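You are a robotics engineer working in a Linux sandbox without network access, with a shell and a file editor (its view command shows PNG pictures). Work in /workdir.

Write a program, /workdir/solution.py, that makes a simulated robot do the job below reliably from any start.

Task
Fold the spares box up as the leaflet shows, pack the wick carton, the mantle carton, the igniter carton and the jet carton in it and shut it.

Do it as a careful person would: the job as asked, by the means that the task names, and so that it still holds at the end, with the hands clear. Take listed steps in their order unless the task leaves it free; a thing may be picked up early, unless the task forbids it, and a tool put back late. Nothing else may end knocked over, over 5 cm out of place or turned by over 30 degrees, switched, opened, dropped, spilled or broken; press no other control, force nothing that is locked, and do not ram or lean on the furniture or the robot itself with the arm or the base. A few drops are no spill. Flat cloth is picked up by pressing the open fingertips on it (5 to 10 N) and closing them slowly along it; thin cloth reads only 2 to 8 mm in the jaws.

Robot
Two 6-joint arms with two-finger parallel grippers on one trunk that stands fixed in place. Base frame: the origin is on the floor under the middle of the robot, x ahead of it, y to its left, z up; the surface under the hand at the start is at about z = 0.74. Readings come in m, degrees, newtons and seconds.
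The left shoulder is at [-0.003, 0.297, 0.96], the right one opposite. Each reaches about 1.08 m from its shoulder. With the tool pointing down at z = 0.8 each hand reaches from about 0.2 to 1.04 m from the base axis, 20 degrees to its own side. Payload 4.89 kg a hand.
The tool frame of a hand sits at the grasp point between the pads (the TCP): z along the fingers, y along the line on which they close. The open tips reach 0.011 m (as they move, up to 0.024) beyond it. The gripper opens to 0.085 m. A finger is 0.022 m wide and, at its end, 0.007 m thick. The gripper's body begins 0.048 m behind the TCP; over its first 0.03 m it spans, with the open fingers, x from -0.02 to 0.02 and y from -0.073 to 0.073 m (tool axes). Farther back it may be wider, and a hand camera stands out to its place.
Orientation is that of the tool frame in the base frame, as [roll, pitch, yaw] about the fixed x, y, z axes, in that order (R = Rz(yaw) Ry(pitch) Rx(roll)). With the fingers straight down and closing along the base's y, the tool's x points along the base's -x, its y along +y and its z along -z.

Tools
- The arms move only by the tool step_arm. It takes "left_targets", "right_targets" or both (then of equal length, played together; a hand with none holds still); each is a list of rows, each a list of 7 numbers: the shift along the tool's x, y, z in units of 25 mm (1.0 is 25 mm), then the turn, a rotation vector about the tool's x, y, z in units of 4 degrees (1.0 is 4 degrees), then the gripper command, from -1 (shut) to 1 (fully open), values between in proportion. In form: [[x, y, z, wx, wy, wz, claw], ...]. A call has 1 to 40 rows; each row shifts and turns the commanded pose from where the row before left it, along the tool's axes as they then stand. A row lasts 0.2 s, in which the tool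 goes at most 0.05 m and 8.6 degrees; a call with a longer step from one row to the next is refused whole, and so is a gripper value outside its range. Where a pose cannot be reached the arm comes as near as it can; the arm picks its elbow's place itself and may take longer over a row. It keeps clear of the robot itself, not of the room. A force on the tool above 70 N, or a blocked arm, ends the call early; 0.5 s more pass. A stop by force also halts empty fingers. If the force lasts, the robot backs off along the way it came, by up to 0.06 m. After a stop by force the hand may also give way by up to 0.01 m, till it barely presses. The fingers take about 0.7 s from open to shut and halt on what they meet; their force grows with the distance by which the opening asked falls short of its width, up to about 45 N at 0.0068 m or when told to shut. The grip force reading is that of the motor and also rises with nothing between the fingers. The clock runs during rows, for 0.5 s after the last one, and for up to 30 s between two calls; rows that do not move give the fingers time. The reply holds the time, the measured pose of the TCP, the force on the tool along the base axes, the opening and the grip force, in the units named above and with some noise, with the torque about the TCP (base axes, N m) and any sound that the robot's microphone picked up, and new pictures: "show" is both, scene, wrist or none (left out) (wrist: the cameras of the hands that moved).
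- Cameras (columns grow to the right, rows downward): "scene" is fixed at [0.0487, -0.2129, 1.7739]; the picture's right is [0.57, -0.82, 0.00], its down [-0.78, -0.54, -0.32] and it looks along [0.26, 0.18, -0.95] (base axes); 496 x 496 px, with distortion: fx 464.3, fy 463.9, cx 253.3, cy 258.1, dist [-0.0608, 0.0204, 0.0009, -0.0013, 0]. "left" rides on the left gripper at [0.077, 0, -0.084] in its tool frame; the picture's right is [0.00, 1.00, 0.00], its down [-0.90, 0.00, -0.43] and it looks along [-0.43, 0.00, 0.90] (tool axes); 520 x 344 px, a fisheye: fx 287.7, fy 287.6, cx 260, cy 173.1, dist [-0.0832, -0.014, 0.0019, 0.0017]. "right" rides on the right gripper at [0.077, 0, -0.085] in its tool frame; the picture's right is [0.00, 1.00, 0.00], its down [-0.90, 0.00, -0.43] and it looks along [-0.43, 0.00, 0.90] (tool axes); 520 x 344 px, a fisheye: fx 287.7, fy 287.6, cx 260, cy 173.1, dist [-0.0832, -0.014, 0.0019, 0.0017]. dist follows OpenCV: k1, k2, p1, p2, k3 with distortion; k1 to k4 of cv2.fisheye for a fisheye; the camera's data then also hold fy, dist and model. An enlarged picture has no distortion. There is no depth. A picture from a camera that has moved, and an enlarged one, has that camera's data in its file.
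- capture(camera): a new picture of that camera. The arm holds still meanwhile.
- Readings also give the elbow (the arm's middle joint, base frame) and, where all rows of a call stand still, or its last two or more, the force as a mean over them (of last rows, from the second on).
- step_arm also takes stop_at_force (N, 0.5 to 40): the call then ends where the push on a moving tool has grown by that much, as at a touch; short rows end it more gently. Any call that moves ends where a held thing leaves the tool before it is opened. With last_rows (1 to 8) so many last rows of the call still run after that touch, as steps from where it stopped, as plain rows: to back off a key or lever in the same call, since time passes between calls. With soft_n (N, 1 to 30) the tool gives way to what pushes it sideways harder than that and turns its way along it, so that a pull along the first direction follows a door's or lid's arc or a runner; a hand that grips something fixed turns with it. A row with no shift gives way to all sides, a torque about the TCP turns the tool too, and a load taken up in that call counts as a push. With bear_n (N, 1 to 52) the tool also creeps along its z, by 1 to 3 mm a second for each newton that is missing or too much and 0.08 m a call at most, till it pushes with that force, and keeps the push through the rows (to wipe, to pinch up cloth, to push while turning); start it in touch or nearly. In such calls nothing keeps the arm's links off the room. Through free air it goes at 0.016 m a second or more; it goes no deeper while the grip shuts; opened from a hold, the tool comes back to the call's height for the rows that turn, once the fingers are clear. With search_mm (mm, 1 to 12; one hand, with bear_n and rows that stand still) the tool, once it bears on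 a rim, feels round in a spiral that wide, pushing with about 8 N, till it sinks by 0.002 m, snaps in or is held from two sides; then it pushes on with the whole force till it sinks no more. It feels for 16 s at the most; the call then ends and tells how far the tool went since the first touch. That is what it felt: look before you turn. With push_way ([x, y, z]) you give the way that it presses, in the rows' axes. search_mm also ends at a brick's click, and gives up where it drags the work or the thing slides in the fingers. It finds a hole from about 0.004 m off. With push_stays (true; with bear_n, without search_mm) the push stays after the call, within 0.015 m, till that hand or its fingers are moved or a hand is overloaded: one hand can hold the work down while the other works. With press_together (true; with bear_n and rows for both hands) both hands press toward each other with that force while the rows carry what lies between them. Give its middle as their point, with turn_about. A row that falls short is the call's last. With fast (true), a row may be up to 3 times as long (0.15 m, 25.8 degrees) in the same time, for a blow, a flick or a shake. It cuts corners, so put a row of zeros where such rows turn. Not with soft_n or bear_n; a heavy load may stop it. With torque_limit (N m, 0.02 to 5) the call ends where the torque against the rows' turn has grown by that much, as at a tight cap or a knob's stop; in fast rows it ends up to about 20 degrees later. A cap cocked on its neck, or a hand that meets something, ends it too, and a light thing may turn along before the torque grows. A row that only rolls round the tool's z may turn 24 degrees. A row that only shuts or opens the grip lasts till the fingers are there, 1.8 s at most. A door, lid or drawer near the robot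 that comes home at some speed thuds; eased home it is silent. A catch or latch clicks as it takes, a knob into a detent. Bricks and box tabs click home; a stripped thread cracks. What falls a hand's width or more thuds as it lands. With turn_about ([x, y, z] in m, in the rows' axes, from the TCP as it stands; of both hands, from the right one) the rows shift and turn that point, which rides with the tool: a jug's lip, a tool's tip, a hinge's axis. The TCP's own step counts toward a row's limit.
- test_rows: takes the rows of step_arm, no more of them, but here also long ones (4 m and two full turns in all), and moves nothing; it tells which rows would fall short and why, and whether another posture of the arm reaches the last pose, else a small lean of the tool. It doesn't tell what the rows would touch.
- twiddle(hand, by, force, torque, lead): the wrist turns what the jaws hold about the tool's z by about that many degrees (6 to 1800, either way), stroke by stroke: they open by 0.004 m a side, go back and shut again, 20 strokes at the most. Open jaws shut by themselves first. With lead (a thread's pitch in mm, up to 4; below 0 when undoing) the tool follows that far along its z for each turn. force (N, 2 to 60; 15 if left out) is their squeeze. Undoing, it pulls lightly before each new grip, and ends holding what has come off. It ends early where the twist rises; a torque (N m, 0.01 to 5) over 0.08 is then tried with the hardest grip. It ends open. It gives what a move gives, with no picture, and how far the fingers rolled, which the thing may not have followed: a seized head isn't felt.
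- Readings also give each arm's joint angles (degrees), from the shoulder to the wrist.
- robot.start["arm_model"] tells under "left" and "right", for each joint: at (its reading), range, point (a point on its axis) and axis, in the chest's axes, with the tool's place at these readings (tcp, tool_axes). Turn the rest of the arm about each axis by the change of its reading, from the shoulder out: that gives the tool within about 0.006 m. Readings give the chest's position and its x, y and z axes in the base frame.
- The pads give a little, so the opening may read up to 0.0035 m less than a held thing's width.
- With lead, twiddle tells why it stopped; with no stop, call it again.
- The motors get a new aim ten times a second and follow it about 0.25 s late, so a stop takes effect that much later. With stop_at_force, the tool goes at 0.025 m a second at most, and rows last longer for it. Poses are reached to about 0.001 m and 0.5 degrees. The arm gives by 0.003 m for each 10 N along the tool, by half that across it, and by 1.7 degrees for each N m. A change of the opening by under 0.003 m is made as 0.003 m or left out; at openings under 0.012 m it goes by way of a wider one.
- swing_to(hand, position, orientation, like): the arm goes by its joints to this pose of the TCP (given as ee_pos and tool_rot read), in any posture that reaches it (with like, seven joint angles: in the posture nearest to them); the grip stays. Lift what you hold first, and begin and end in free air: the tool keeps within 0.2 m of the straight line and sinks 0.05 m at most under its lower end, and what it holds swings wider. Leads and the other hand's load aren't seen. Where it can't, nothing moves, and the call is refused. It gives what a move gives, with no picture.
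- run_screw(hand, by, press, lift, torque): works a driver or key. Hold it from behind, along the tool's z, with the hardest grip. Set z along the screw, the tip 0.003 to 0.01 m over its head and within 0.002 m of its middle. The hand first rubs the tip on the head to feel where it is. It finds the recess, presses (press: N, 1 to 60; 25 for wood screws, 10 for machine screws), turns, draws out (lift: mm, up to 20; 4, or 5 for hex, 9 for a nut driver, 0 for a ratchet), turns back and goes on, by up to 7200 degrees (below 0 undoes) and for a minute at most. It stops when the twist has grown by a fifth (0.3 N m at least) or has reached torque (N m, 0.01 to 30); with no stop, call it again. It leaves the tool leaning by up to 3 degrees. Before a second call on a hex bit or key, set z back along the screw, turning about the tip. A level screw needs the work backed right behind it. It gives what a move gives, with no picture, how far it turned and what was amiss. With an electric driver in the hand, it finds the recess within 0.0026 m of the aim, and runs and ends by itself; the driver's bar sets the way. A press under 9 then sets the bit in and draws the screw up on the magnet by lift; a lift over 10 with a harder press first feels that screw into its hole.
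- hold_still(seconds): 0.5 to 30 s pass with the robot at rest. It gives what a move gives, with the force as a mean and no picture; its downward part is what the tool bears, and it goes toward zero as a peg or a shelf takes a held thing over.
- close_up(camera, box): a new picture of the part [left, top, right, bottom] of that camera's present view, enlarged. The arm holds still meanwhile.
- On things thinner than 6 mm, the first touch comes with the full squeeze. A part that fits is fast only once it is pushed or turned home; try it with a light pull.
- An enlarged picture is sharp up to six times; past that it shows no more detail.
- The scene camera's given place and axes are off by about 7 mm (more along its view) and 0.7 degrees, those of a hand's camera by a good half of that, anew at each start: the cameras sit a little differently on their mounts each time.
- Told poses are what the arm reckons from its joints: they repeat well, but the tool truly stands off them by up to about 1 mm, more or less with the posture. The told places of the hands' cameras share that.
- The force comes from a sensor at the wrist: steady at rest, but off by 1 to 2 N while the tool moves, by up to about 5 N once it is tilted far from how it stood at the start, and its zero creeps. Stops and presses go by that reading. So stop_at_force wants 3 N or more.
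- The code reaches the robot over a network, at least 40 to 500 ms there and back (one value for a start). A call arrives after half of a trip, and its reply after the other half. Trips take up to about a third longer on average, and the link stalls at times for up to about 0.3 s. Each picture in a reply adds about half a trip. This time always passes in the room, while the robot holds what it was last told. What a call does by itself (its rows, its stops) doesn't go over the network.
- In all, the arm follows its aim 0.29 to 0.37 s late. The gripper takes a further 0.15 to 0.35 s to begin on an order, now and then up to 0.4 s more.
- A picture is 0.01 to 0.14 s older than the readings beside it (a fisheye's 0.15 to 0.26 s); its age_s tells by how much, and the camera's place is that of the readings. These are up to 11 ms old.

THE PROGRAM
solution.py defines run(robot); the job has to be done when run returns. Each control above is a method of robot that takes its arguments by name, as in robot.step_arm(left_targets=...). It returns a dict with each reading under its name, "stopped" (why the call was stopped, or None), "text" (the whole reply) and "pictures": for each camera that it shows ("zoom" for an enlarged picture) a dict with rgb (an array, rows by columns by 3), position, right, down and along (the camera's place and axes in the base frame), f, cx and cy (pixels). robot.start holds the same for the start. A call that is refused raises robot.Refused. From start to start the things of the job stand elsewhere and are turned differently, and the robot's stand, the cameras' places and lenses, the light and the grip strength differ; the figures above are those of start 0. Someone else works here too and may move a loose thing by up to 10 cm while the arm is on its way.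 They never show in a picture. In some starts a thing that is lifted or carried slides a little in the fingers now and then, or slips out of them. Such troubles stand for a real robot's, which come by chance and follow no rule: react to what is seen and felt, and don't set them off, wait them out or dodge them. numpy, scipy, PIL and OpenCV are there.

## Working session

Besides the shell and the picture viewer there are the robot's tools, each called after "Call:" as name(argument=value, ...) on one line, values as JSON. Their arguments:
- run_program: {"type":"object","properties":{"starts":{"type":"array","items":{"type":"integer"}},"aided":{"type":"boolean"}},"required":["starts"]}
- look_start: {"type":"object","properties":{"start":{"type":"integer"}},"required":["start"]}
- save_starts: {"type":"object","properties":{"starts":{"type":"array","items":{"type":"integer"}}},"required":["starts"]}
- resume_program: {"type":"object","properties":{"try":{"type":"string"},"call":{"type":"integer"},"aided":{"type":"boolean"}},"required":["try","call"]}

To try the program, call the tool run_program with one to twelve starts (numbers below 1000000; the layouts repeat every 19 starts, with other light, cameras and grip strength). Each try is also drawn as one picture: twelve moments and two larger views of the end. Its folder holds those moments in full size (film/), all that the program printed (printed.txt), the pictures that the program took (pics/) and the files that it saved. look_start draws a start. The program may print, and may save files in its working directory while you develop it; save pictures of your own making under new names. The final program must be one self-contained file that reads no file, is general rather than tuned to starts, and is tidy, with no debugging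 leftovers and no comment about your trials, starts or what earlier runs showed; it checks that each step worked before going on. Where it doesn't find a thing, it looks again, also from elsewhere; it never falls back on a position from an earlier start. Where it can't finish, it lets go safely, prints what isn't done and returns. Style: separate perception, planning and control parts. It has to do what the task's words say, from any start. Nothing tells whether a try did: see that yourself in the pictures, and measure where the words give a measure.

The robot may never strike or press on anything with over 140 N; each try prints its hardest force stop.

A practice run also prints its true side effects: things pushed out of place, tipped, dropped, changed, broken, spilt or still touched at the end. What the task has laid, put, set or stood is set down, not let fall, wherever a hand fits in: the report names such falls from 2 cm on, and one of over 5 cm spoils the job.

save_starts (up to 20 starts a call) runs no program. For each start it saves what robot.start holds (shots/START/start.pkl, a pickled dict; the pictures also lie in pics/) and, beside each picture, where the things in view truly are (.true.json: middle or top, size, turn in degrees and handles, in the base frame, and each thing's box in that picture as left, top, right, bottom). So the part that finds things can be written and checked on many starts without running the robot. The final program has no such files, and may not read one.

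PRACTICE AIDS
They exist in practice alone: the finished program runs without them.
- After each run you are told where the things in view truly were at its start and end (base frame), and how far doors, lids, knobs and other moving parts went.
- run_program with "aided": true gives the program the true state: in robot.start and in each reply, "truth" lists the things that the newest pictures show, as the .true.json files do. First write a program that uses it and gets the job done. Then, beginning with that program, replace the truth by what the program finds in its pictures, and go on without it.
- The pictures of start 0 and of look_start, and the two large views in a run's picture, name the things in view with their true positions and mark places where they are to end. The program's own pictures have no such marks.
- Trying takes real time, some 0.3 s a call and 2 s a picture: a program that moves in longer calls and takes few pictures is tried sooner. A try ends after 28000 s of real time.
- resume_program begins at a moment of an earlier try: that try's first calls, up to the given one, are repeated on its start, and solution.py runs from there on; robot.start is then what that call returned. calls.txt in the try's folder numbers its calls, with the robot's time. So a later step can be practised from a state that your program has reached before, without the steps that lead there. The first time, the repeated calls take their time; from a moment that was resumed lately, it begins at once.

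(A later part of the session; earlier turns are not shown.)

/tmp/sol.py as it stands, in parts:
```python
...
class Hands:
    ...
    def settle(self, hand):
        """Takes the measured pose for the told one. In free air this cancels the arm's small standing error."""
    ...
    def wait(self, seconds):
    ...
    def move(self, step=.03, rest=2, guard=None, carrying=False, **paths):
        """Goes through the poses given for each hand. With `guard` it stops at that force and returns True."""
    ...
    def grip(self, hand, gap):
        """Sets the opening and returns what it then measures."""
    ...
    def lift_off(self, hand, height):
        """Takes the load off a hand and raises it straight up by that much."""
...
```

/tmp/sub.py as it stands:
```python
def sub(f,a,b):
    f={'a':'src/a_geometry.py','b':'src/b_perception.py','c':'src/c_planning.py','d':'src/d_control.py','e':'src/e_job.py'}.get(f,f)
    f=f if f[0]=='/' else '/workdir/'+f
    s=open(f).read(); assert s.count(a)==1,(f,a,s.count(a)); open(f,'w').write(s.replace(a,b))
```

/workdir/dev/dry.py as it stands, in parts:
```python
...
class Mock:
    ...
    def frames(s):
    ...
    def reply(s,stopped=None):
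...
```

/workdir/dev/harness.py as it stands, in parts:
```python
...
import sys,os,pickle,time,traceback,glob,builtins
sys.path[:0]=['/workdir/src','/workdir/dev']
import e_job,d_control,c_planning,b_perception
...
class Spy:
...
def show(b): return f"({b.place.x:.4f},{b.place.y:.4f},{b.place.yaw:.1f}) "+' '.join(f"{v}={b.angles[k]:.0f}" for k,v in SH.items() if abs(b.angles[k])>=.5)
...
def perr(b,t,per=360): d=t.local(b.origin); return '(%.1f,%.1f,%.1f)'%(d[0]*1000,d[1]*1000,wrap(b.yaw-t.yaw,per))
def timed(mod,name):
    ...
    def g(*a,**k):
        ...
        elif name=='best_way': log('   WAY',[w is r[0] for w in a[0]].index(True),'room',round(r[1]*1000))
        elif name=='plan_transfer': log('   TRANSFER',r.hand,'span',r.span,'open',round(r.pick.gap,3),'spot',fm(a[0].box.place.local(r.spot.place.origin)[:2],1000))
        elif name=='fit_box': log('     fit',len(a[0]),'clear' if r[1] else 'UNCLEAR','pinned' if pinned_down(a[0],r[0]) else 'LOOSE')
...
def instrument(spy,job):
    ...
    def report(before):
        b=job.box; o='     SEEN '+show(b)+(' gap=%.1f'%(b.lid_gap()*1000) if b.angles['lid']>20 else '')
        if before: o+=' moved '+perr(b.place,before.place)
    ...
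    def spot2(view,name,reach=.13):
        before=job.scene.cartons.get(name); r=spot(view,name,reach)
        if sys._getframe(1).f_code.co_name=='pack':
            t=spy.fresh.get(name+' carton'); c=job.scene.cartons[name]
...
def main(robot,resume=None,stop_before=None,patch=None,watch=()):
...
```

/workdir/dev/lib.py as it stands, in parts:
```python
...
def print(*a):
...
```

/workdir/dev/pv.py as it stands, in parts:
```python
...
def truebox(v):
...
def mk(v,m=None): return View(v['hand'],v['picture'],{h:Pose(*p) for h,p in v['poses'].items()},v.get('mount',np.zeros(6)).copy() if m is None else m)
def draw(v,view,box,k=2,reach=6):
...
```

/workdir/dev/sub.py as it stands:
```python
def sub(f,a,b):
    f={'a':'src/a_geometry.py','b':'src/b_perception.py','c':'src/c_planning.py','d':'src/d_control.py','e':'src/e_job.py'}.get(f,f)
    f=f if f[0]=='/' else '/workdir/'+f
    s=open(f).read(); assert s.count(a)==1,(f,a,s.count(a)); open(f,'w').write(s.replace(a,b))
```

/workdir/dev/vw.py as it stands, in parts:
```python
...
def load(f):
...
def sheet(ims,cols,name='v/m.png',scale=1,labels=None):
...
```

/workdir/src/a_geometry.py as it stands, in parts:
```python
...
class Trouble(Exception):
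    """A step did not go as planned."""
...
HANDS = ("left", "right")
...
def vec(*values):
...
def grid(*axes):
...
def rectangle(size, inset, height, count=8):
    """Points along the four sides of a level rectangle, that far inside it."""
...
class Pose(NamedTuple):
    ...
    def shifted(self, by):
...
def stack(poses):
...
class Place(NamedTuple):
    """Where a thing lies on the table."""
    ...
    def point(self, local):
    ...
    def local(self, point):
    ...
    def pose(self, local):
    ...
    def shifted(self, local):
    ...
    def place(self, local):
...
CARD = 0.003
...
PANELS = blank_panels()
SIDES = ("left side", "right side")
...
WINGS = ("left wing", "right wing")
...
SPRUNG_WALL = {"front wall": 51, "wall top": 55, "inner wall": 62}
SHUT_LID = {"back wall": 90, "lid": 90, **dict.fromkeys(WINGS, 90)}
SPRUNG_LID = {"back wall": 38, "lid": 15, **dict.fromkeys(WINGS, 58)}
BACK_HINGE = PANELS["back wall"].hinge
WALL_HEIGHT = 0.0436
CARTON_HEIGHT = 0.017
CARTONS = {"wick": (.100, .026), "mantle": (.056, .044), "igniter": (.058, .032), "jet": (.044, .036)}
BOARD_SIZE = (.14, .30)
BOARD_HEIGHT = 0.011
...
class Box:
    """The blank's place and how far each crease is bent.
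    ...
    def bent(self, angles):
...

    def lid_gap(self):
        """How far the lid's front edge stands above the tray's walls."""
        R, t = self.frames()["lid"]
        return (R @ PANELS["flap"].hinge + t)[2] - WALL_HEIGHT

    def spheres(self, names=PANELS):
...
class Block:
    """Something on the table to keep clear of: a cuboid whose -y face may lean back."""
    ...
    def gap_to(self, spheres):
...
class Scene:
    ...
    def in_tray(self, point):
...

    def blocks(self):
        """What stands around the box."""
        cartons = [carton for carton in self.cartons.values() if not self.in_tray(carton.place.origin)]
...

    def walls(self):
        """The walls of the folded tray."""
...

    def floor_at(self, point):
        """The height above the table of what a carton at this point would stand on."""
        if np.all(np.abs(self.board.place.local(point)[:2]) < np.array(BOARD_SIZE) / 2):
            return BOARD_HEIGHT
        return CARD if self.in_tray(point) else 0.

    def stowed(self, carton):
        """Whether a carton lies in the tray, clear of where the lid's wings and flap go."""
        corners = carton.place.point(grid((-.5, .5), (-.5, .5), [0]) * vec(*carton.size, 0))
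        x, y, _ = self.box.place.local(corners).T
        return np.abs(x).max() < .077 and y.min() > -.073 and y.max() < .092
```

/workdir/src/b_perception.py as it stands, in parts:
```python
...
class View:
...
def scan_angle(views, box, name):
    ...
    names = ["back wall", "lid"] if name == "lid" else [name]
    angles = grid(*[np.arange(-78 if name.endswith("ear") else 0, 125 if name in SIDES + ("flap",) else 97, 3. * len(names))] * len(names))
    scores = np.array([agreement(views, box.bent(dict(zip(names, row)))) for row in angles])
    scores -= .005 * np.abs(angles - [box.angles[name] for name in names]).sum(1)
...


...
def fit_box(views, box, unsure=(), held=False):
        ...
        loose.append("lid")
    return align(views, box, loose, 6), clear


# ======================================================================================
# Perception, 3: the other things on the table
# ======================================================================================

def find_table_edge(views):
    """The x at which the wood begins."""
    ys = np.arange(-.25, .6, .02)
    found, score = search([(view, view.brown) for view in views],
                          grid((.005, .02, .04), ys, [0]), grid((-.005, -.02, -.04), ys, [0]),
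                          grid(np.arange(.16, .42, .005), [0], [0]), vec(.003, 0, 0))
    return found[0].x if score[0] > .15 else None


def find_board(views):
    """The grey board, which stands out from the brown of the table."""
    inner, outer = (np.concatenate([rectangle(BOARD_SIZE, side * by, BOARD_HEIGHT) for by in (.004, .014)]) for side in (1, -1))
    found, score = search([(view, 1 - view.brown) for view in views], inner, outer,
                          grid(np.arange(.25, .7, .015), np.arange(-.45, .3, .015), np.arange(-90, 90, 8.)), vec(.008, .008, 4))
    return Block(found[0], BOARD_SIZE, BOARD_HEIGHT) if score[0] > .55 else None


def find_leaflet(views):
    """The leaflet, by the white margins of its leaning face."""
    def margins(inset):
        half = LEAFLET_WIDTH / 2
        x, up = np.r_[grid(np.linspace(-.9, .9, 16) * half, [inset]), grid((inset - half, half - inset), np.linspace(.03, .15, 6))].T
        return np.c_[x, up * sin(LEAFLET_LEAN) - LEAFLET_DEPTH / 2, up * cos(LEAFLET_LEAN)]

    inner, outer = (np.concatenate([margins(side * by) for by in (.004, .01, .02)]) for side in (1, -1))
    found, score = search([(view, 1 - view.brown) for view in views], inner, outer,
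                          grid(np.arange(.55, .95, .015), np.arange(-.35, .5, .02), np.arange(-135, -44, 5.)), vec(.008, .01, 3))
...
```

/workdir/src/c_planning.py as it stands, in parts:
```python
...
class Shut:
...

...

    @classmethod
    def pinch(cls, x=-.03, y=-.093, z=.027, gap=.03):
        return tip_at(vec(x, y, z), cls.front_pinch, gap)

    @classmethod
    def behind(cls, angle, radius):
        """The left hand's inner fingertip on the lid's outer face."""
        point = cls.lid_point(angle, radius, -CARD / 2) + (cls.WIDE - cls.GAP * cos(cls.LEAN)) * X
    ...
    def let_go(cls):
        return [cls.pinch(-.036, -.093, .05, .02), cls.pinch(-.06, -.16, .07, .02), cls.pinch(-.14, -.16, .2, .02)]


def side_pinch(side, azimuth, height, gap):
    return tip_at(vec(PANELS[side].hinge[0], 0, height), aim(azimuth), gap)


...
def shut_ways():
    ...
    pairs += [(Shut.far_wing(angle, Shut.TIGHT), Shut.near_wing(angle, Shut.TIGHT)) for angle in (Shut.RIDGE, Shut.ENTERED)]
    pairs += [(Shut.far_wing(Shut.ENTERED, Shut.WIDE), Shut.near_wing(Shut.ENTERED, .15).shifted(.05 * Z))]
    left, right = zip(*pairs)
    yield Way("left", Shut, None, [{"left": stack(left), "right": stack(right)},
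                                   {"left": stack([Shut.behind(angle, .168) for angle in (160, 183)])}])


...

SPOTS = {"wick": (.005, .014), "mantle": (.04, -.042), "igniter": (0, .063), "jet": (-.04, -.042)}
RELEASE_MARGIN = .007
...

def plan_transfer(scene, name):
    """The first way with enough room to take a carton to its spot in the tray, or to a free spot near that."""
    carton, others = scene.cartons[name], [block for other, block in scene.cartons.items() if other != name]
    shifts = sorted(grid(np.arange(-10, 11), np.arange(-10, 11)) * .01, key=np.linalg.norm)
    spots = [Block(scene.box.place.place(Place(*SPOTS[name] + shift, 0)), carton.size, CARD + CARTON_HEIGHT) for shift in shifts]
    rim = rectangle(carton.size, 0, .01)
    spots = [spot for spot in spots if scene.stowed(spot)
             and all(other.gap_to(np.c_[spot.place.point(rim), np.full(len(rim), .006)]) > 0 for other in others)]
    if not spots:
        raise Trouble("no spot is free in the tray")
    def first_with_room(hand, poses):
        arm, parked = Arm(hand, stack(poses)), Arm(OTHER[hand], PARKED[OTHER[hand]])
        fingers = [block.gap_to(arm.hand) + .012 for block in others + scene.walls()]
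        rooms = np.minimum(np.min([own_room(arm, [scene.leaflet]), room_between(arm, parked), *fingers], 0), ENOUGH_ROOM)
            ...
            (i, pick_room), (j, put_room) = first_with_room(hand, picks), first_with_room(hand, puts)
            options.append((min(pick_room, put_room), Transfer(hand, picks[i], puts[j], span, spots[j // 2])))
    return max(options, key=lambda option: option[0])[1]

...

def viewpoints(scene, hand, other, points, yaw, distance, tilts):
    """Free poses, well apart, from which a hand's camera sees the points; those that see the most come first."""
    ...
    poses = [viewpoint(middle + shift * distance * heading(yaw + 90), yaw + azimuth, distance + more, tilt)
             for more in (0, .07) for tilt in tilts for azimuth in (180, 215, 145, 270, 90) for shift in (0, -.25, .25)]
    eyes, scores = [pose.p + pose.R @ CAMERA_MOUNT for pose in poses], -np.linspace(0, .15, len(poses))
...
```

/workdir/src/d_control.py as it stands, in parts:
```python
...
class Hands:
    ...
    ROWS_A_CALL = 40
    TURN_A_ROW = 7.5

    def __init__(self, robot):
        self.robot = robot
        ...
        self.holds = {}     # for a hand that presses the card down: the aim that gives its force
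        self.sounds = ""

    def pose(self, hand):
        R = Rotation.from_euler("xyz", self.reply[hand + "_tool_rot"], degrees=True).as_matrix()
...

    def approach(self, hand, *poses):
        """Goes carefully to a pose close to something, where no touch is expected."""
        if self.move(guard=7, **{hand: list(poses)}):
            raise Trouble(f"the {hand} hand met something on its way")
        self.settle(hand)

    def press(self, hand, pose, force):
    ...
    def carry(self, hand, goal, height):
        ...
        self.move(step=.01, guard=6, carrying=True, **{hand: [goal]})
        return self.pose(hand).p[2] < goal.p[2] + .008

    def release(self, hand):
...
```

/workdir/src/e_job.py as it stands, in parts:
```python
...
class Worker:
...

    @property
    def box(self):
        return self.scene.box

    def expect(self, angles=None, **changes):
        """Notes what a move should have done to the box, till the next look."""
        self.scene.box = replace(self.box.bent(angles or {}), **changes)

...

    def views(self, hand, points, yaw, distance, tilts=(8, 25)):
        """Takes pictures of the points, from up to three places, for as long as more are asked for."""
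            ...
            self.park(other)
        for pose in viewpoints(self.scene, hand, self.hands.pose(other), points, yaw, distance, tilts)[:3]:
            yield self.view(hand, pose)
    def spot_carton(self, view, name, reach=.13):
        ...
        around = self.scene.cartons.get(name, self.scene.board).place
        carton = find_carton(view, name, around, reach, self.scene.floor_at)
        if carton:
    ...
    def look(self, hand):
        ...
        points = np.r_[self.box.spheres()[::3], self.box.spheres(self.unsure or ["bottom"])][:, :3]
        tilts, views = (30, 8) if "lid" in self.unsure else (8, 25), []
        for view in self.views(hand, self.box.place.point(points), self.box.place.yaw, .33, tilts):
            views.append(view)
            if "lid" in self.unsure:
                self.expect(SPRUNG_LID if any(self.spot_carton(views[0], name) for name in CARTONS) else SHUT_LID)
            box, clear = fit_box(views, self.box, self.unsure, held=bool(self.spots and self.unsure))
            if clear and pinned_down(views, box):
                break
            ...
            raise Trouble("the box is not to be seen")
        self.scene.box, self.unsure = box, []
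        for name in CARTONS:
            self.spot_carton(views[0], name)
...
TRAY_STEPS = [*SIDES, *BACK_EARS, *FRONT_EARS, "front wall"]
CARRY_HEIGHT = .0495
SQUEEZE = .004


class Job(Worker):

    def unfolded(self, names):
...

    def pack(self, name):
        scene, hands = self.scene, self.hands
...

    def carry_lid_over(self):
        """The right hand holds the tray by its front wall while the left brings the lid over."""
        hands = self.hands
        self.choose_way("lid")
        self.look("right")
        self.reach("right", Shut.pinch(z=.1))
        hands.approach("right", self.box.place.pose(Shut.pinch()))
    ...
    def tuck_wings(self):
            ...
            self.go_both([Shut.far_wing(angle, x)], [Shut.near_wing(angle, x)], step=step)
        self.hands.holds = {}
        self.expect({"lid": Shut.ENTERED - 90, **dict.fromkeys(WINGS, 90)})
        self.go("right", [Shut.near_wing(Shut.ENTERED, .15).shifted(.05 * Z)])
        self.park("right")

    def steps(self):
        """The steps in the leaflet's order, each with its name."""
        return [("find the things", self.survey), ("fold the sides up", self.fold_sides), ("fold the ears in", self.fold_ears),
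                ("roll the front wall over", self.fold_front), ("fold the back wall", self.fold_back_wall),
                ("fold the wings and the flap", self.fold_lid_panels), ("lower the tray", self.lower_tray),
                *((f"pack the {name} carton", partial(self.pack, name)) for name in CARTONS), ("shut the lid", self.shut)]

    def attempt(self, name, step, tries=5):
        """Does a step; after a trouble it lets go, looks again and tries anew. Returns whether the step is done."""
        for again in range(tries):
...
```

```bash
cd /workdir; cp -r src /tmp/src_047
cat > /tmp/ed.py <<'E'
import sys; sys.path.insert(0,'/workdir/dev')
from sub import sub
# ---- geometry
sub('a','''SHUT_LID = {"back wall": 90, "lid": 90, **dict.fromkeys(WINGS, 90)}
SPRUNG_LID = {"back wall": 38, "lid": 15, **dict.fromkeys(WINGS, 58)}
''','''SHUT_LID = {"back wall": 90, "lid": 90, **dict.fromkeys(WINGS, 87)}
OPEN_LIDS = [{"back wall": wall, "lid": lid, **dict.fromkeys(WINGS, 55)} for wall, lid in ((30, 0), (38, 18), (44, 34))]
''')
sub('a','''    def lid_gap(self):
        """How far the lid's front edge stands above the tray's walls."""
        R, t = self.frames()["lid"]
        return (R @ PANELS["flap"].hinge + t)[2] - WALL_HEIGHT
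''','''    @property
    def lid_swing(self):
        """The lid's angle against the table: 0 open flat, 180 shut."""
        return self.angles["back wall"] + self.angles["lid"]
''')
sub('a','''    def floor_at(self, point):
        """The height above the table of what a carton at this point would stand on."""
        if np.all(np.abs(self.board.place.local(point)[:2]) < np.array(BOARD_SIZE) / 2):
            return BOARD_HEIGHT
        return CARD if self.in_tray(point) else 0.

    def stowed(self, carton):
        """Whether a carton lies in the tray, clear of where the lid's wings and flap go."""
        corners = carton.place.point(grid((-.5, .5), (-.5, .5), [0]) * vec(*carton.size, 0))
        x, y, _ = self.box.place.local(corners).T
        return np.abs(x).max() < .077 and y.min() > -.073 and y.max() < .092''','''    def other_cartons(self, name):
        return [carton for other, carton in self.cartons.items() if other != name]

    def floor_at(self, name, point):
        """The height above the table of what that carton would stand on at this point."""
        under = [block.height for block in (self.board, *self.other_cartons(name))
                 if np.all(np.abs(block.place.local(point)[:2]) < np.array(block.size) / 2)]
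        return max(under, default=CARD if self.in_tray(point) else 0.)

    def stowed(self, name, carton, apart=-.003):
        """Whether a carton lies in the tray, that far from the others and clear of where the wings and the flap go."""
        outline = carton.place.point(grid(*[np.linspace(-.5, .5, 7)] * 2, [0]) * vec(*carton.size, 0))
        x, y, _ = self.box.place.local(outline).T
        return (np.abs(x).max() < .077 and y.min() > -.073 and y.max() < .092
                and all(other.gap_to(np.c_[outline, 0 * x]) > apart for other in self.other_cartons(name)))''')
# ---- perception
sub('b','''    angles = grid(*[np.arange(-78 if name.endswith("ear") else 0, 125 if name in SIDES + ("flap",) else 97, 3. * len(names))] * len(names))
''','''    least, most = -78 if name.endswith("ear") else 0, 125 if name == "flap" else 97
    angles = grid(*[np.arange(least, most, 3. * len(names))] * len(names))
''')
sub('b','''    return align(views, box, loose, 6), clear
''','''    return align(views, box, loose, 6), clear


def lid_by_print(views, box):
    """The lid's angle at which two views agree best on the print on its outer face, or None if they show none."""
    xs, ys, angles = np.arange(-.07, .07, .001), np.arange(.17, .29, .001), np.arange(30, 112)

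    def detail(view, points):
        plan = sample(view.warmth, view.project(points)).reshape(len(xs), len(ys))
        fine = np.nan_to_num(cv2.GaussianBlur(plan, (0, 0), 1) - cv2.GaussianBlur(plan, (0, 0), 3))
        return fine / (np.linalg.norm(fine) + 1e-9)

    def likeness(angle):
        R, t = box.bent({**SHUT_LID, "lid": angle}).frames()["lid"]
        points = box.place.point(grid(xs, ys, [0]) @ R.T + t)
        return np.sum(detail(views[-2], points) * detail(views[-1], points))

    scores = np.array([likeness(angle) for angle in angles])
    DEBUG.append(("print", angles[scores.argmax()], scores.max()))  # DEV
    return angles[scores.argmax()] if scores.max() > .4 and angles[scores.argmax()] < 97 else None


def fit_lid(views, box):
    """The box with its lid anywhere from open to shut, and whether the views leave no doubt about that."""
    if len(views) < 2:
        return box, False
    angle = lid_by_print(views, box)
    if angle is None:
        fits = [fit_box(views, box.bent(shape))[0] for shape in OPEN_LIDS]
        return fit_box(views, max(fits, key=partial(agreement, views)), ["lid"])
    box = fit_box(views, box.bent({**SHUT_LID, "lid": angle}))[0]
    return box.bent({**SHUT_LID, "lid": lid_by_print(views, box) or angle}), True
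''')
# ---- planning
sub('c','''    @classmethod
    def creep(cls, angle):''','''    @classmethod
    def press(cls, angle):
        """The right hand's shut fingertips on the lid's outer face."""
        return pressing(-.04, 0, cls.front_pinch).shifted(cls.lid_point(angle, .13, -CARD / 2) - CARD * Z)

    @classmethod
    def creep(cls, angle):''')
sub('c','''    pairs += [(Shut.far_wing(Shut.ENTERED, Shut.WIDE), Shut.near_wing(Shut.ENTERED, .15).shifted(.05 * Z))]
    left, right = zip(*pairs)
    yield Way("left", Shut, None, [{"left": stack(left), "right": stack(right)},
                                   {"left": stack([Shut.behind(angle, .168) for angle in (160, 183)])}])
''','''    pairs += [(Shut.far_wing(Shut.ENTERED, Shut.WIDE), pose) for pose in Shut.onto_lid() + [Shut.press(180)]]
    left, right = zip(*pairs)
    yield Way("left", Shut, None, [{"left": stack(left), "right": stack(right)}])
''')
sub('c','''        return [cls.pinch(-.036, -.093, .05, .02), cls.pinch(-.06, -.16, .07, .02), cls.pinch(-.14, -.16, .2, .02)]
''','''        return [cls.pinch(-.036, -.093, .05, .02), cls.pinch(-.06, -.16, .07, .02), cls.pinch(-.14, -.16, .2, .02)]

    @classmethod
    def onto_lid(cls):
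        return [cls.near_wing(cls.ENTERED, cls.WIDE + .008).shifted(.06 * Z), cls.press(cls.ENTERED - 12).shifted(.015 * Z)]
''')
sub('c','''SPOTS = {"wick": (.005, .014), "mantle": (.04, -.042), "igniter": (0, .063), "jet": (-.04, -.042)}''',
'''SPOTS = {"wick": (0, .067), "mantle": (0, .011), "igniter": (.036, -.048), "jet": (-.042, -.046)}''')
sub('c','''    carton, others = scene.cartons[name], [block for other, block in scene.cartons.items() if other != name]
''','''    carton, obstacles = scene.cartons[name], [scene.board, *scene.other_cartons(name), *scene.walls()]
''')
sub('c','''    spots = [Block(scene.box.place.place(Place(*SPOTS[name] + shift, 0)), carton.size, CARD + CARTON_HEIGHT) for shift in shifts]
    rim = rectangle(carton.size, 0, .01)
    spots = [spot for spot in spots if scene.stowed(spot)
             and all(other.gap_to(np.c_[spot.place.point(rim), np.full(len(rim), .006)]) > 0 for other in others)]
''','''    places = [scene.box.place.place(Place(*SPOTS[name] + shift, 0)) for shift in shifts]
    spots = [Block(place, carton.size, CARD + CARTON_HEIGHT) for place in places]
    spots = [spot for spot in spots if scene.stowed(name, spot, apart=.006)]
''')
sub('c','''for block in others + scene.walls()]''','''for block in obstacles]''')
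sub('c','''def plan_transfer(scene, name):
    """The first way with enough room to take a carton to its spot in the tray, or to a free spot near that."""''',
'''def plan_transfer(scene, name, failed):
    """The first way with enough room to take a carton to its spot in the tray, or to a free spot near that.

    A span across which a grasp has failed is taken only if the other one leaves too little room.
    """''')
sub('c','''            options.append((min(pick_room, put_room), Transfer(hand, picks[i], puts[j], span, spots[j // 2])))
''','''            merit = min(pick_room, put_room) - .004 * failed.count((name, span))
            options.append((merit, Transfer(hand, picks[i], puts[j], span, spots[j // 2])))
''')
# ---- control
sub('d','''        self.sounds = ""

''','''        self.squeezes = dict.fromkeys(HANDS, .0045)     # how far under a carton's width each gripper is told to close
        self.sounds = ""

''')
sub('d','''    TURN_A_ROW = 7.5
''','''    TURN_A_ROW = 7.5
    CARTON_GRIP = 18
''')
sub('d','''    def approach(self, hand, *poses):
        """Goes carefully to a pose close to something, where no touch is expected."""
        if self.move(guard=7, **{hand: list(poses)}):
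            raise Trouble(f"the {hand} hand met something on its way")
        self.settle(hand)
''','''    def grasp(self, hand, width):
        """Grips a carton firmly but not hard, whatever the gripper's strength. Returns whether it was caught."""
        for _ in range(3):
            caught = abs(self.grip(hand, width - self.squeezes[hand]) - width) < .0025
            missing = self.CARTON_GRIP - self.reply[hand + "_grip_force"]
            if caught:
                self.squeezes[hand] += missing / 8000
            if caught and missing < 4:
                return True
            self.grip(hand, width + RELEASE_MARGIN)
            if not caught:
                break
        return False

    def approach(self, hand, pose, slack=0.):
        """Goes carefully to a pose close to something. A touch is expected no farther from it than `slack`."""
        if self.move(guard=7, **{hand: [pose]}):
            if np.linalg.norm(self.pose(hand).p - pose.p) > slack:
                raise Trouble(f"the {hand} hand met something on its way")
            self.move(**{hand: [self.aims[hand].shifted(.001 * Z)]})
        self.settle(hand)
''')
sub('d','''        return self.pose(hand).p[2] < goal.p[2] + .008
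''','''        return self.pose(hand).p[2] < goal.p[2] + .013
''')
# ---- job
sub('e','''reach, self.scene.floor_at)''','''reach, partial(self.scene.floor_at, name))''')
sub('e','''        tilts, views = (30, 8) if "lid" in self.unsure else (8, 25), []
        for view in self.views(hand, self.box.place.point(points), self.box.place.yaw, .33, tilts):
            views.append(view)
            if "lid" in self.unsure:
                self.expect(SPRUNG_LID if any(self.spot_carton(views[0], name) for name in CARTONS) else SHUT_LID)
            box, clear = fit_box(views, self.box, self.unsure, held=bool(self.spots and self.unsure))
''','''        fit, views = partial(fit_box, unsure=self.unsure, held=bool(self.spots and self.unsure)), []
        for view in self.views(hand, self.box.place.point(points), self.box.place.yaw, .33):
            views.append(view)
            box, clear = (fit_lid if "lid" in self.unsure else fit)(views, self.box)
''')
sub('e','''    def views(self, hand, points, yaw, distance, tilts=(8, 25)):''','''    def views(self, hand, points, yaw, distance):''')
sub('e','''points, yaw, distance, tilts)[:3]''','''points, yaw, distance)[:3]''')
sub('c','''def viewpoints(scene, hand, other, points, yaw, distance, tilts):''','''def viewpoints(scene, hand, other, points, yaw, distance):''')
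sub('c','''for tilt in tilts for''','''for tilt in (8, 25) for''')
sub('e','''CARRY_HEIGHT = .0495
SQUEEZE = .004


class Job(Worker):
''','''CARRY_HEIGHT = .0495    # of a carton's underside: just over the tray's walls


class Job(Worker):

    def __init__(self, robot):
        super().__init__(robot)
        self.failed_grasps = []
''')
s=open('/workdir/src/e_job.py').read()
a=s.index('    def pack(self, name):'); b=s.index('    def carry_lid_over(self):')
s=s[:a]+'''    def packed(self, name):
        return self.scene.stowed(name, self.scene.cartons[name])

    def pack(self, name):
        scene, hands = self.scene, self.hands
        self.make_room(["lid"])
        self.locate(name)
        if self.packed(name):
            return
        hand, pick, put, span, spot = plan_transfer(scene, name, self.failed_grasps)
        self.pick_up(name, hand, pick, span)
        hanging = hands.pose(hand).p[2] - pick.p[2]
        height = put.p[2] + CARRY_HEIGHT - CARD + hanging
        try:
            if not hands.carry(hand, put, height):
                hands.carry(hand, pick, height)
        finally:
            scene.cartons[name] = replace(spot, place=Place(*hands.pose(hand).p[:2], spot.place.yaw))
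        hands.grip(hand, put.gap)
        self.look(hand)
        self.locate(name)
        if not self.packed(name):
            raise Trouble(f"the {name} carton does not lie right in the tray")

    def pick_up(self, name, hand, pick, span):
        """Takes a last look at a carton and grips it. The fingertips may land on what it leans on."""
        planned = self.scene.cartons[name].place
        self.spot_carton(self.view(hand, pick.shifted(.07 * Z)), name)
        if np.linalg.norm(planned.local(self.scene.cartons[name].place.origin)) > .005:
            raise Trouble(f"the {name} carton has moved")
        self.failed_grasps.append((name, span))
        self.hands.approach(hand, pick, slack=.011)
        if not self.hands.grasp(hand, span):
            raise Trouble(f"the {name} carton was not caught between the fingers")
        self.failed_grasps.pop()

    def shut(self):
        if self.box.lid_swing < Shut.ENTERED - 5:
            self.choose_way("lid")
            self.look("right")
            for name in CARTONS:
                if not self.packed(name):
                    self.pack(name)
            self.carry_lid_over()
            self.tuck_wings()
        else:
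            self.reach("right", Shut.press(self.box.lid_swing - 12).shifted(.04 * Z))
        self.press_lid()
        self.look("right")
        if self.box.lid_swing < 175:
            raise Trouble("the lid did not stay shut")

'''+s[b:]
open('/workdir/src/e_job.py','w').write(s)
sub('e','''        hands = self.hands
        self.choose_way("lid")
        self.look("right")
        self.reach("right", Shut.pinch(z=.1))''','''        hands = self.hands
        self.reach("right", Shut.pinch(z=.1))''')
sub('e','''        self.hands.holds = {}
        self.expect({"lid": Shut.ENTERED - 90, **dict.fromkeys(WINGS, 90)})
        self.go("right", [Shut.near_wing(Shut.ENTERED, .15).shifted(.05 * Z)])
        self.park("right")
''','''        self.hands.holds = {}
        self.expect({**SHUT_LID, "lid": Shut.ENTERED - 90})
        self.go("right", Shut.onto_lid())

    def press_lid(self):
        """The right hand presses the lid home, and then rises out of the reach of a lid that springs back."""
        self.unsure = ["lid"]
        self.go("right", [Shut.press(angle) for angle in np.arange(self.box.lid_swing - 8, 190, 4)], guard=14)
        self.expect(SHUT_LID)
        self.hands.holds = {"right": self.hands.aims["right"]}
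        self.park("left")
        self.hands.wait(3)
        self.hands.lift_off("right", .19)
''')
sub('dev/harness.py',"""+(' gap=%.1f'%(b.lid_gap()*1000) if b.angles['lid']>20 else '')""","""+''.join(' print %d %.2f'%d[1:] for d in b_perception.DEBUG if d[0]=='print'); b_perception.DEBUG[:]=[d for d in b_perception.DEBUG if d[0]!='print']""")
sub('dev/harness.py',"""co_name=='pack'""","""co_name=='pick_up'""")
E
python /tmp/ed.py; cat dev/dry.py
```

```text
"""Kinematic dry run of the job (no physics): finds planning failures and plain bugs."""
import sys,os,time,traceback; os.makedirs('/tmp/dry%d'%os.getpid(),exist_ok=True); os.chdir('/tmp/dry%d'%os.getpid())
sys.path[:0]=['/workdir/dev']
import harness; from harness import *
class Mock:
    class Refused(Exception): pass
    def __init__(s,k):
        s.start=layouts.start(k); s.clock=0; s.worst=(1,''); s.calls=0
        s.P={h:Pose(np.array(s.start[h+'_ee_pos']),Rotation.from_euler('xyz',s.start[h+'_tool_rot'],degrees=True).as_matrix(),.085) for h in HANDS}
    def frames(s):
        f=sys._getframe(); o={}
        while f: o.setdefault(f.f_code.co_name,f.f_locals); f=f.f_back
        return o
    def reply(s,stopped=None):
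        r={'text':'heard: click, click','stopped':stopped,'clock':s.clock}; fr=s.frames(); s.calls+=1
        for h,p in s.P.items():
            F=np.zeros(3); gap=p.gap
            if 'press' in fr and fr['press']['hand']==h: F[2]=max(0,(fr['press']['pose'].p-p.p)[2])*3000
            if 'lever_up' in fr and fr['lever_up']['hand']==h and 'go' in fr and 'floor' in fr['lever_up']: F=fr['lever_up']['out']*14
            low=p.p[2]<TABLE+.055 and 'look' not in fr and 'let_go' not in fr
            if gap==0 and low and 'slide' in fr: gap=.003
            if gap==0 and low and ('pinch_inner_wall' in fr or 'carry_lid_over' in fr): gap=.0095
            if 'span' in fr.get('pack',()) and abs(gap+.004-fr['pack']['span'])<1e-4: gap+=.0035
            r.update({h+'_ee_pos':p.p,h+'_tool_rot':Rotation.from_matrix(p.R).as_euler('xyz',degrees=True),h+'_finger_gap':gap,h+'_contact_force':F,h+'_grip_force':15})
        return r
    def hold_still(s,seconds): s.clock+=seconds; return s.reply()
    def capture(s,camera): return {**s.reply(),'pictures':{camera:None}}
    def step_arm(s,stop_at_force=None,**kw):
        n={len(v) for v in kw.values()}; assert len(n)==1 and 0<max(n)<=40; L={h:[] for h in HANDS}
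        for i in range(max(n)):
            for h in HANDS:
                if h+'_targets' in kw:
                    q=np.array(kw[h+'_targets'][i]); p=s.P[h]; assert np.linalg.norm(q[:3])<=2 and np.linalg.norm(q[3:6])*4<=8.6 and abs(q[6])<=1,q
                    s.P[h]=Pose(p.p+p.R@q[:3]*.025,p.R@Rotation.from_rotvec(np.radians(q[3:6]*4)).as_matrix(),round((q[6]+1)/2*.085,5))
                L[h].append(s.P[h])
        A=[Arm(h,stack(L[h])) for h in HANDS]; sc=s.frames().get('main',{})['job'].scene; bl=[b for b in (sc.leaflet,) if b]
        for tag,v in (('between',room_between(*A).min()),*[(h,own_room(a,bl).min()) for h,a in zip(HANDS,A)]):
            if v<s.worst[0]: s.worst=(round(float(v),4),tag,[f'{f.name}:{f.lineno}' for f in traceback.extract_stack() if 'e_job' in f.filename][:3])
        s.clock+=.2*max(n)+.7
        return s.reply('touch' if stop_at_force in(12,24) else None)
harness.DRY=True
e_job.View=lambda hand,picture,poses,mount:hand
def job(): return m.frames()['main']['job']
def fs(views): sc=layouts.true_scene(K); m.cartons=sc.cartons; sc.cartons={}; return sc
def cal(views,box): m.calib=[views.count(h) for h in HANDS]; return box
def fc(view,name,around,reach,floor): return None if 'lid' in job().unsure else job().scene.cartons.get(name) or m.cartons.get(name)
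e_job.find_scene=fs; e_job.calibrate=cal; e_job.fit_box=lambda v,b,u,held:(b,True); e_job.pinned_down=lambda v,b:True; e_job.find_carton=fc; e_job.find_board=lambda v:None
for K in map(int,sys.argv[1:]):
    harness.LOG=open(f'/tmp/dry_{K}.txt','w'); m=Mock(K); t=time.time(); harness.main(m)
    print(K,'calib',m.calib,'calls',m.calls,'clock',round(m.clock),'cpu',round(time.time()-t),m.worst,'slides',open(f'/tmp/dry_{K}.txt').read().count('PLACE'),flush=True)
```

```bash
cd /workdir; cat > /tmp/ed.py <<'E'
import sys; sys.path.insert(0,'/workdir/dev')
from sub import sub
sub('a','''    def blocks(self):
        """What stands around the box."""''','''    def update_box(self, box):
        """The cartons in the tray go along with it."""
        for carton in self.cartons.values():
            if self.in_tray(carton.place.origin):
                x, y, _ = self.box.place.local(carton.place.origin)
                carton.place = box.place.place(Place(x, y, carton.place.yaw - self.box.place.yaw))
        self.box = box

    def blocks(self):
        """What stands around the box."""''')
sub('a','''                 if np.all(np.abs(block.place.local(point)[:2]) < np.array(block.size) / 2)]''',
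'''                 if block.height < 2 * CARTON_HEIGHT and np.all(np.abs(block.place.local(point)[:2]) < vec(*block.size) / 2)]''')
sub('e','''        self.scene.box = replace(self.box.bent(angles or {}), **changes)''','''        self.scene.update_box(replace(self.box.bent(angles or {}), **changes))''')
sub('e','''        self.scene.box, self.unsure = box, []
''','''        self.scene.update_box(box)
        self.unsure = []
''')
sub('e','''            scene.cartons[name] = replace(spot, place=Place(*hands.pose(hand).p[:2], spot.place.yaw))
''','''            x, y, z = hands.pose(hand).p
            scene.cartons[name] = Block(Place(x, y, spot.place.yaw), spot.size, spot.height + z - put.p[2])
''')
sub('dev/dry.py',"""if 'span' in fr.get('pack',()) and abs(gap+.004-fr['pack']['span'])<1e-4: gap+=.0035""","""if 'span' in fr.get('pack',()) and .003<fr['pack']['span']-gap<.0075: gap=fr['pack']['span']-.0005""")
sub('dev/dry.py',"""h+'_grip_force':15""","""h+'_grip_force':18""")
sub('dev/dry.py',"""in(12,24)""","""in(14,24)""")
sub('dev/dry.py',"""e_job.fit_box=lambda v,b,u,held:(b,True);""","""e_job.fit_box=lambda v,b,unsure,held:(b,True); e_job.fit_lid=lambda v,b:(b,len(v)>1);""")
E
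python /tmp/ed.py; cat > /tmp/t2.py <<'E'
import sys; sys.path.insert(0,'/workdir/dev')
from pv import *; import time, b_perception
for run,ns in (('047_start3',(397,399)),('047_start1',(332,334,336)),('043_start3',(417,419,421))):
    vs=[load(f'/workdir/runs/{run}/views/{n:04d}.pkl') for n in ns]; V=[mk(v) for v in vs]; t=truebox(vs[-1]); g=vs[0]['guess']; b=Box(Place(*g[0]),dict(g[1]),*g[2:]).bent(SHUT_LID)
    print(run,'true',harness.show(t)[:22],t.angles['back wall'],t.angles['lid'],'guess',b.place)
    for k in range(2,len(V)+1):
        t0=time.time(); DEBUG.clear(); r,c=fit_lid(V[:k],b); print('  ',k,c,pinned_down(V[:k],r),harness.perr(r.place,t.place),round(r.angles['back wall']),round(r.angles['lid']),DEBUG,round(time.time()-t0,1))
E
OMP_NUM_THREADS=1 python /tmp/t2.py
```

```text
047_start3 true (0.4214,0.2018,4.5) RS 90.6 91.6 guess Place(x=np.float64(0.41882952438139104), y=np.float64(0.20162070272358748), yaw=np.float64(3.984837627271314))
   2 True False (-2.5,5.3,0.1) 90 92 [('print', np.int64(92), np.float32(0.9223846)), ('print', np.int64(92), np.float32(0.92861664))] 0.8
047_start1 true (0.4259,0.2300,25.1) R 44.3 33.9 guess Place(x=np.float64(0.43427434032103474), y=np.float64(0.1469316192462673), yaw=np.float64(4.554556678281075))
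   2 True True (-1.5,-0.1,-0.6) 45 33 [('print', np.int64(111), np.float32(0.3927342))] 3.8
   3 True True (-1.5,-0.0,-0.4) 47 31 [('print', np.int64(111), np.float32(0.22936459))] 5.5
043_start3 true (0.4459,0.1760,-3.2) R 39.6 22.5 guess Place(x=np.float64(0.437853814943953), y=np.float64(0.16359925742142856), yaw=np.float64(-1.874728899027729))
   2 True False (-3.0,0.4,0.0) 47 14 [('print', np.int64(110), np.float32(0.3528371))] 4.2
   3 True True (-2.8,0.4,-0.2) 44 18 [('print', np.int64(100), np.float32(0.338598))] 5.8
```

```bash
cd /workdir; cat > /tmp/t2.py <<'E'
import sys; sys.path.insert(0,'/workdir/dev')
from pv import *; import time, b_perception
run,ns='047_start3',(397,399)
vs=[load(f'/workdir/runs/{run}/views/{n:04d}.pkl') for n in ns]; V=[mk(v) for v in vs]; t=truebox(vs[-1]); g=vs[0]['guess']; b=Box(Place(*g[0]),dict(g[1]),*g[2:]).bent(SHUT_LID)
r,c=fit_lid(V,b)
print(agreement(V,r),agreement(V,t),pinned_down(V,t))
sheet([draw(v,w,x,k=3)[60:800,350:1300] for x in (t,r) for v,w in zip(vs,V)],2,scale=.8)
E
OMP_NUM_THREADS=1 python /tmp/t2.py
```

```text
-2.4808075 2.4498658 False
```

View /workdir/v/m.png

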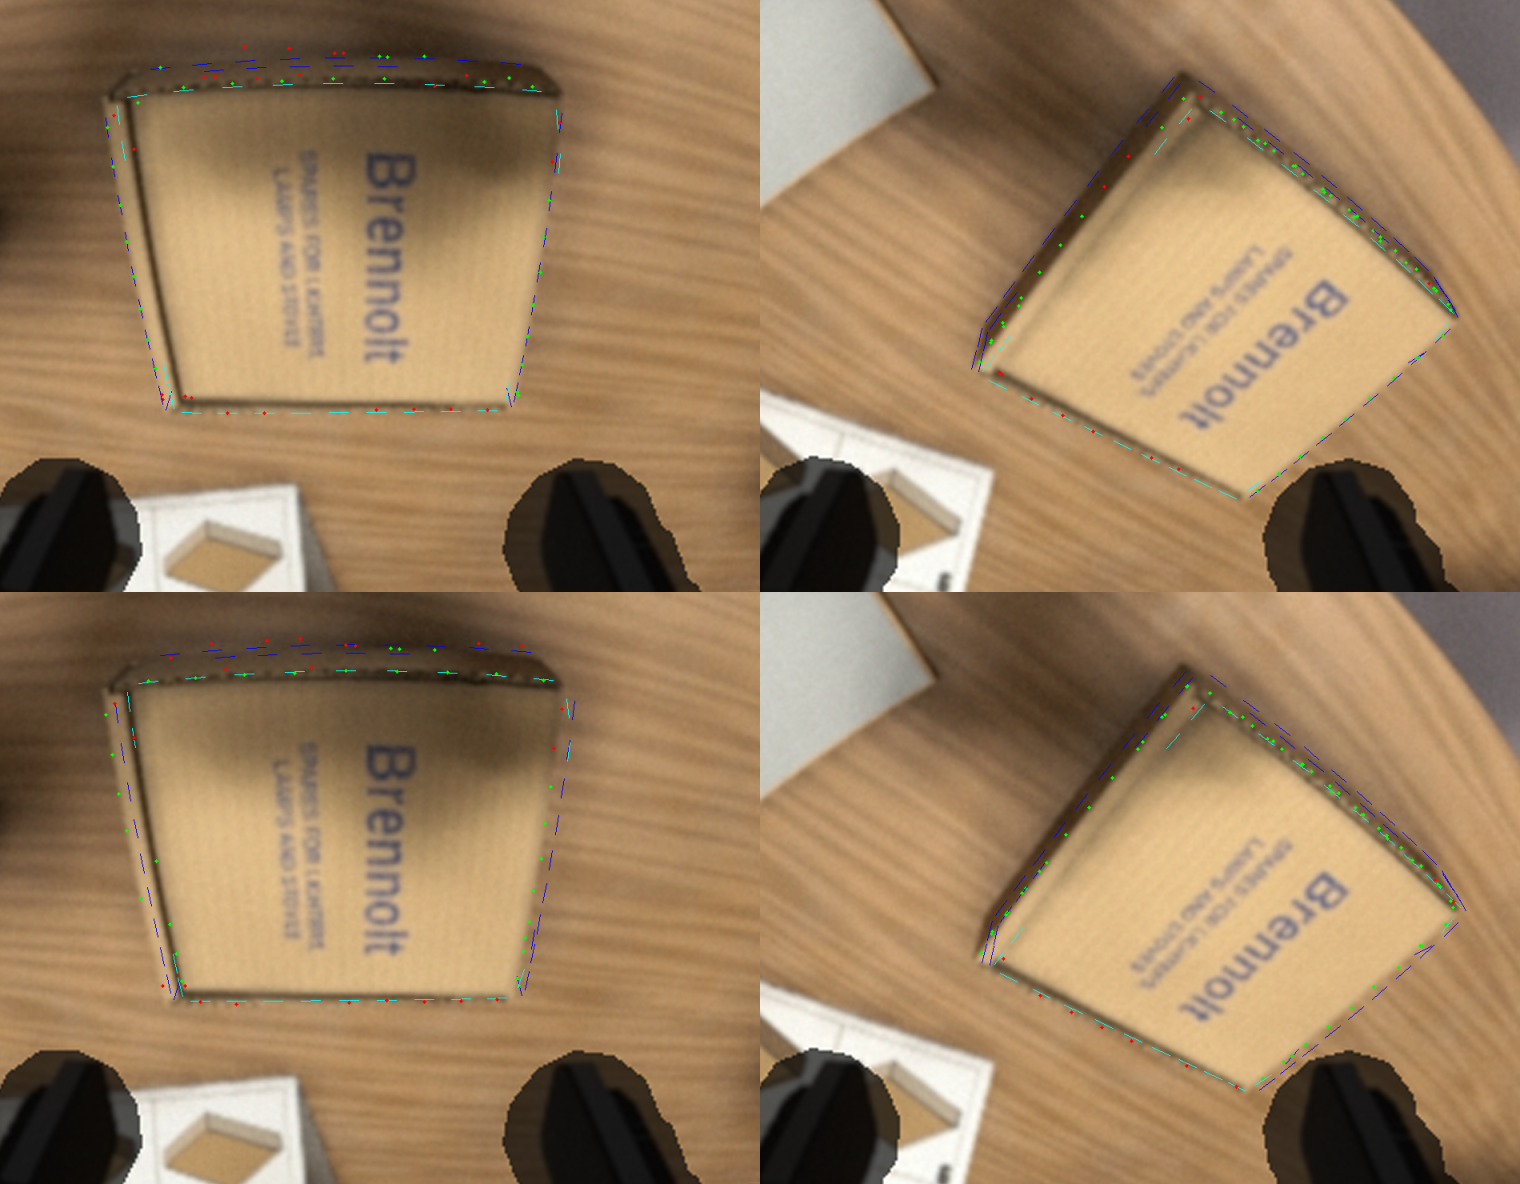

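```bash
cd /workdir; cat > /tmp/ed.py <<'E'
import sys; sys.path.insert(0,'/workdir/dev')
from sub import sub
sub('b','''    if len(views) < 2:
        return box, False
''','''    if len(views) < 2:
        return box.bent(OPEN_LIDS[0]), False
''')
sub('b','''    """Whether enough edges show, both ways, to be sure of the box's place."""
''','''    """Whether enough edges show, both ways, to be sure of the box's place. A lid over the tray is known by its print."""
    if box.lid_swing > 120:
        return lid_by_print(views, box) is not None
''')
sub('b','''    xs, ys, angles = np.arange(-.07, .07, .001), np.arange(.17, .29, .001), np.arange(30, 112)
''','''    xs, ys, angles = np.arange(-.07, .07, .001), np.arange(.17, .29, .001), np.arange(30, 112)
    if len(views) < 2:
        return None
''')
sub('b','''scores.max() > .4 and''','''scores.max() > .5 and''')
E
python /tmp/ed.py; export OMP_NUM_THREADS=1; (python dev/dry.py 0 1 2 3 4 5 6 7 8 9 > /tmp/d1.txt 2>&1 & python dev/dry.py 10 11 12 13 14 15 16 17 18 > /tmp/d2.txt 2>&1; wait); cat /tmp/d1.txt /tmp/d2.txt | cut -c1-200; for k in 0 5 11 15; do grep -E 'TRANSFER' /tmp/dry_$k.txt | tr '\n' ' ' | sed 's/TRANSFER//g'; echo; done; grep -h -A1 'shut the lid' /tmp/dry_*.txt | grep -E 'WAY|PLACE' | tr '\n' ' '
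```

```text
0 calib [4, 4] calls 321 clock 786 cpu 19 (0.012, 'between', ['attempt:498', 'fold_sides:273', 'crease:265']) slides 2
1 calib [4, 4] calls 312 clock 775 cpu 18 (0.0124, 'between', ['attempt:498', 'fold_sides:273', 'crease:265']) slides 2
2 calib [4, 4] calls 300 clock 752 cpu 10 (0.0121, 'between', ['attempt:498', 'fold_lid_panels:366', 'crease:259']) slides 1
3 calib [4, 4] calls 335 clock 827 cpu 20 (0.0045, 'right', ['attempt:498', 'fold_sides:273', 'crease:262']) slides 3
4 calib [4, 4] calls 310 clock 767 cpu 17 (0.0124, 'between', ['attempt:498', 'fold_sides:273', 'crease:265']) slides 2
5 calib [4, 4] calls 332 clock 817 cpu 22 (0.0092, 'between', ['attempt:498', 'fold_ears:279', 'prepare:219']) slides 3
6 calib [4, 4] calls 320 clock 797 cpu 22 (0.0106, 'left', ['attempt:498', 'survey:156', 'view:87']) slides 3
7 calib [4, 4] calls 322 clock 784 cpu 16 (0.0078, 'between', ['attempt:498', 'fold_sides:272', 'prepare:219']) slides 2
8 calib [4, 4] calls 335 clock 829 cpu 20 (0.0156, 'between', ['attempt:498', 'fold_lid_panels:367', 'check_fold:253']) slides 3
9 calib [4, 4] calls 335 clock 843 cpu 19 (0.0126, 'right', ['attempt:498', 'fold_back_wall:348', 'choose_way:205']) slides 3
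10 calib [4, 4] calls 334 clock 822 cpu 26 (0.0083, 'right', ['attempt:498', 'lower_tray:390', 'look:111']) slides 3
11 calib [4, 4] calls 341 clock 811 cpu 28 (0.0106, 'left', ['attempt:498', 'fold_ears:279', 'prepare:215']) slides 5
12 calib [4, 4] calls 300 clock 734 cpu 9 (0.0065, 'between', ['attempt:498', 'fold_lid_panels:366', 'crease:259']) slides 1
13 calib [4, 4] calls 310 clock 769 cpu 19 (0.011, 'left', ['attempt:498', 'fold_lid_panels:366', 'crease:262']) slides 2
14 calib [4, 4] calls 343 clock 831 cpu 29 (0.0088, 'right', ['attempt:498', 'fold_back_wall:348', 'choose_way:205']) slides 5
15 calib [4, 4] calls 323 clock 804 cpu 16 (0.0104, 'between', ['attempt:498', 'fold_lid_panels:366', 'crease:262']) slides 2
16 calib [4, 4] calls 332 clock 801 cpu 23 (0.0081, 'left', ['attempt:498', 'survey:156', 'view:87']) slides 3
17 calib [4, 4] calls 323 clock 788 cpu 18 (0.0157, 'between', ['attempt:498', 'fold_ears:289', 'check_fold:253']) slides 2
18 calib [4, 4] calls 322 clock 771 cpu 13 (0.0094, 'right', ['attempt:498', 'fold_front:305', 'check_fold:253']) slides 2
    right span 0.026 open 0.046 spot (0.0,67.0)     right span 0.044 open 0.064 spot (0.0,11.0)     right span 0.032 open 0.052 spot (36.0,-48.0)     right span 0.036 open 0.056 spot (-42.0,-46.0) 
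    right span 0.026 open 0.046 spot (0.0,67.0)     right span 0.044 open 0.064 spot (0.0,11.0)     right span 0.032 open 0.052 spot (36.0,-48.0)     right span 0.036 open 0.056 spot (-42.0,-46.0) 
    right span 0.026 open 0.046 spot (0.0,67.0)     right span 0.044 open 0.064 spot (-0.0,11.0)     right span 0.032 open 0.052 spot (36.0,-48.0)     right span 0.036 open 0.056 spot (-42.0,-46.0) 
    right span 0.026 open 0.046 spot (-0.0,67.0)     right span 0.044 open 0.064 spot (0.0,11.0)     right span 0.032 open 0.052 spot (36.0,-48.0)     right span 0.036 open 0.056 spot (-42.0,-46.0) 
   WAY 0 room 25    WAY 0 room 25    WAY 0 room 26    WAY 0 room 26    WAY 0 room 25    WAY 0 room 25    WAY 0 room 27    WAY 0 room 25    WAY 0 room 25    WAY 0 room 26    WAY 0 room 27    WAY 0 room 25    WAY 0 room 25    WAY 0 room 26    WAY 0 room 26    WAY 0 room 25    WAY 0 room 25    WAY 0 room 26    WAY 0 room 25 
```

```bash
cd /workdir; cat > solution.py <<'E'
import sys; sys.path.insert(0,'/workdir/dev'); import harness
def run(robot): harness.main(robot,watch=('press_lid',))
E
```

```text
(no output)
```

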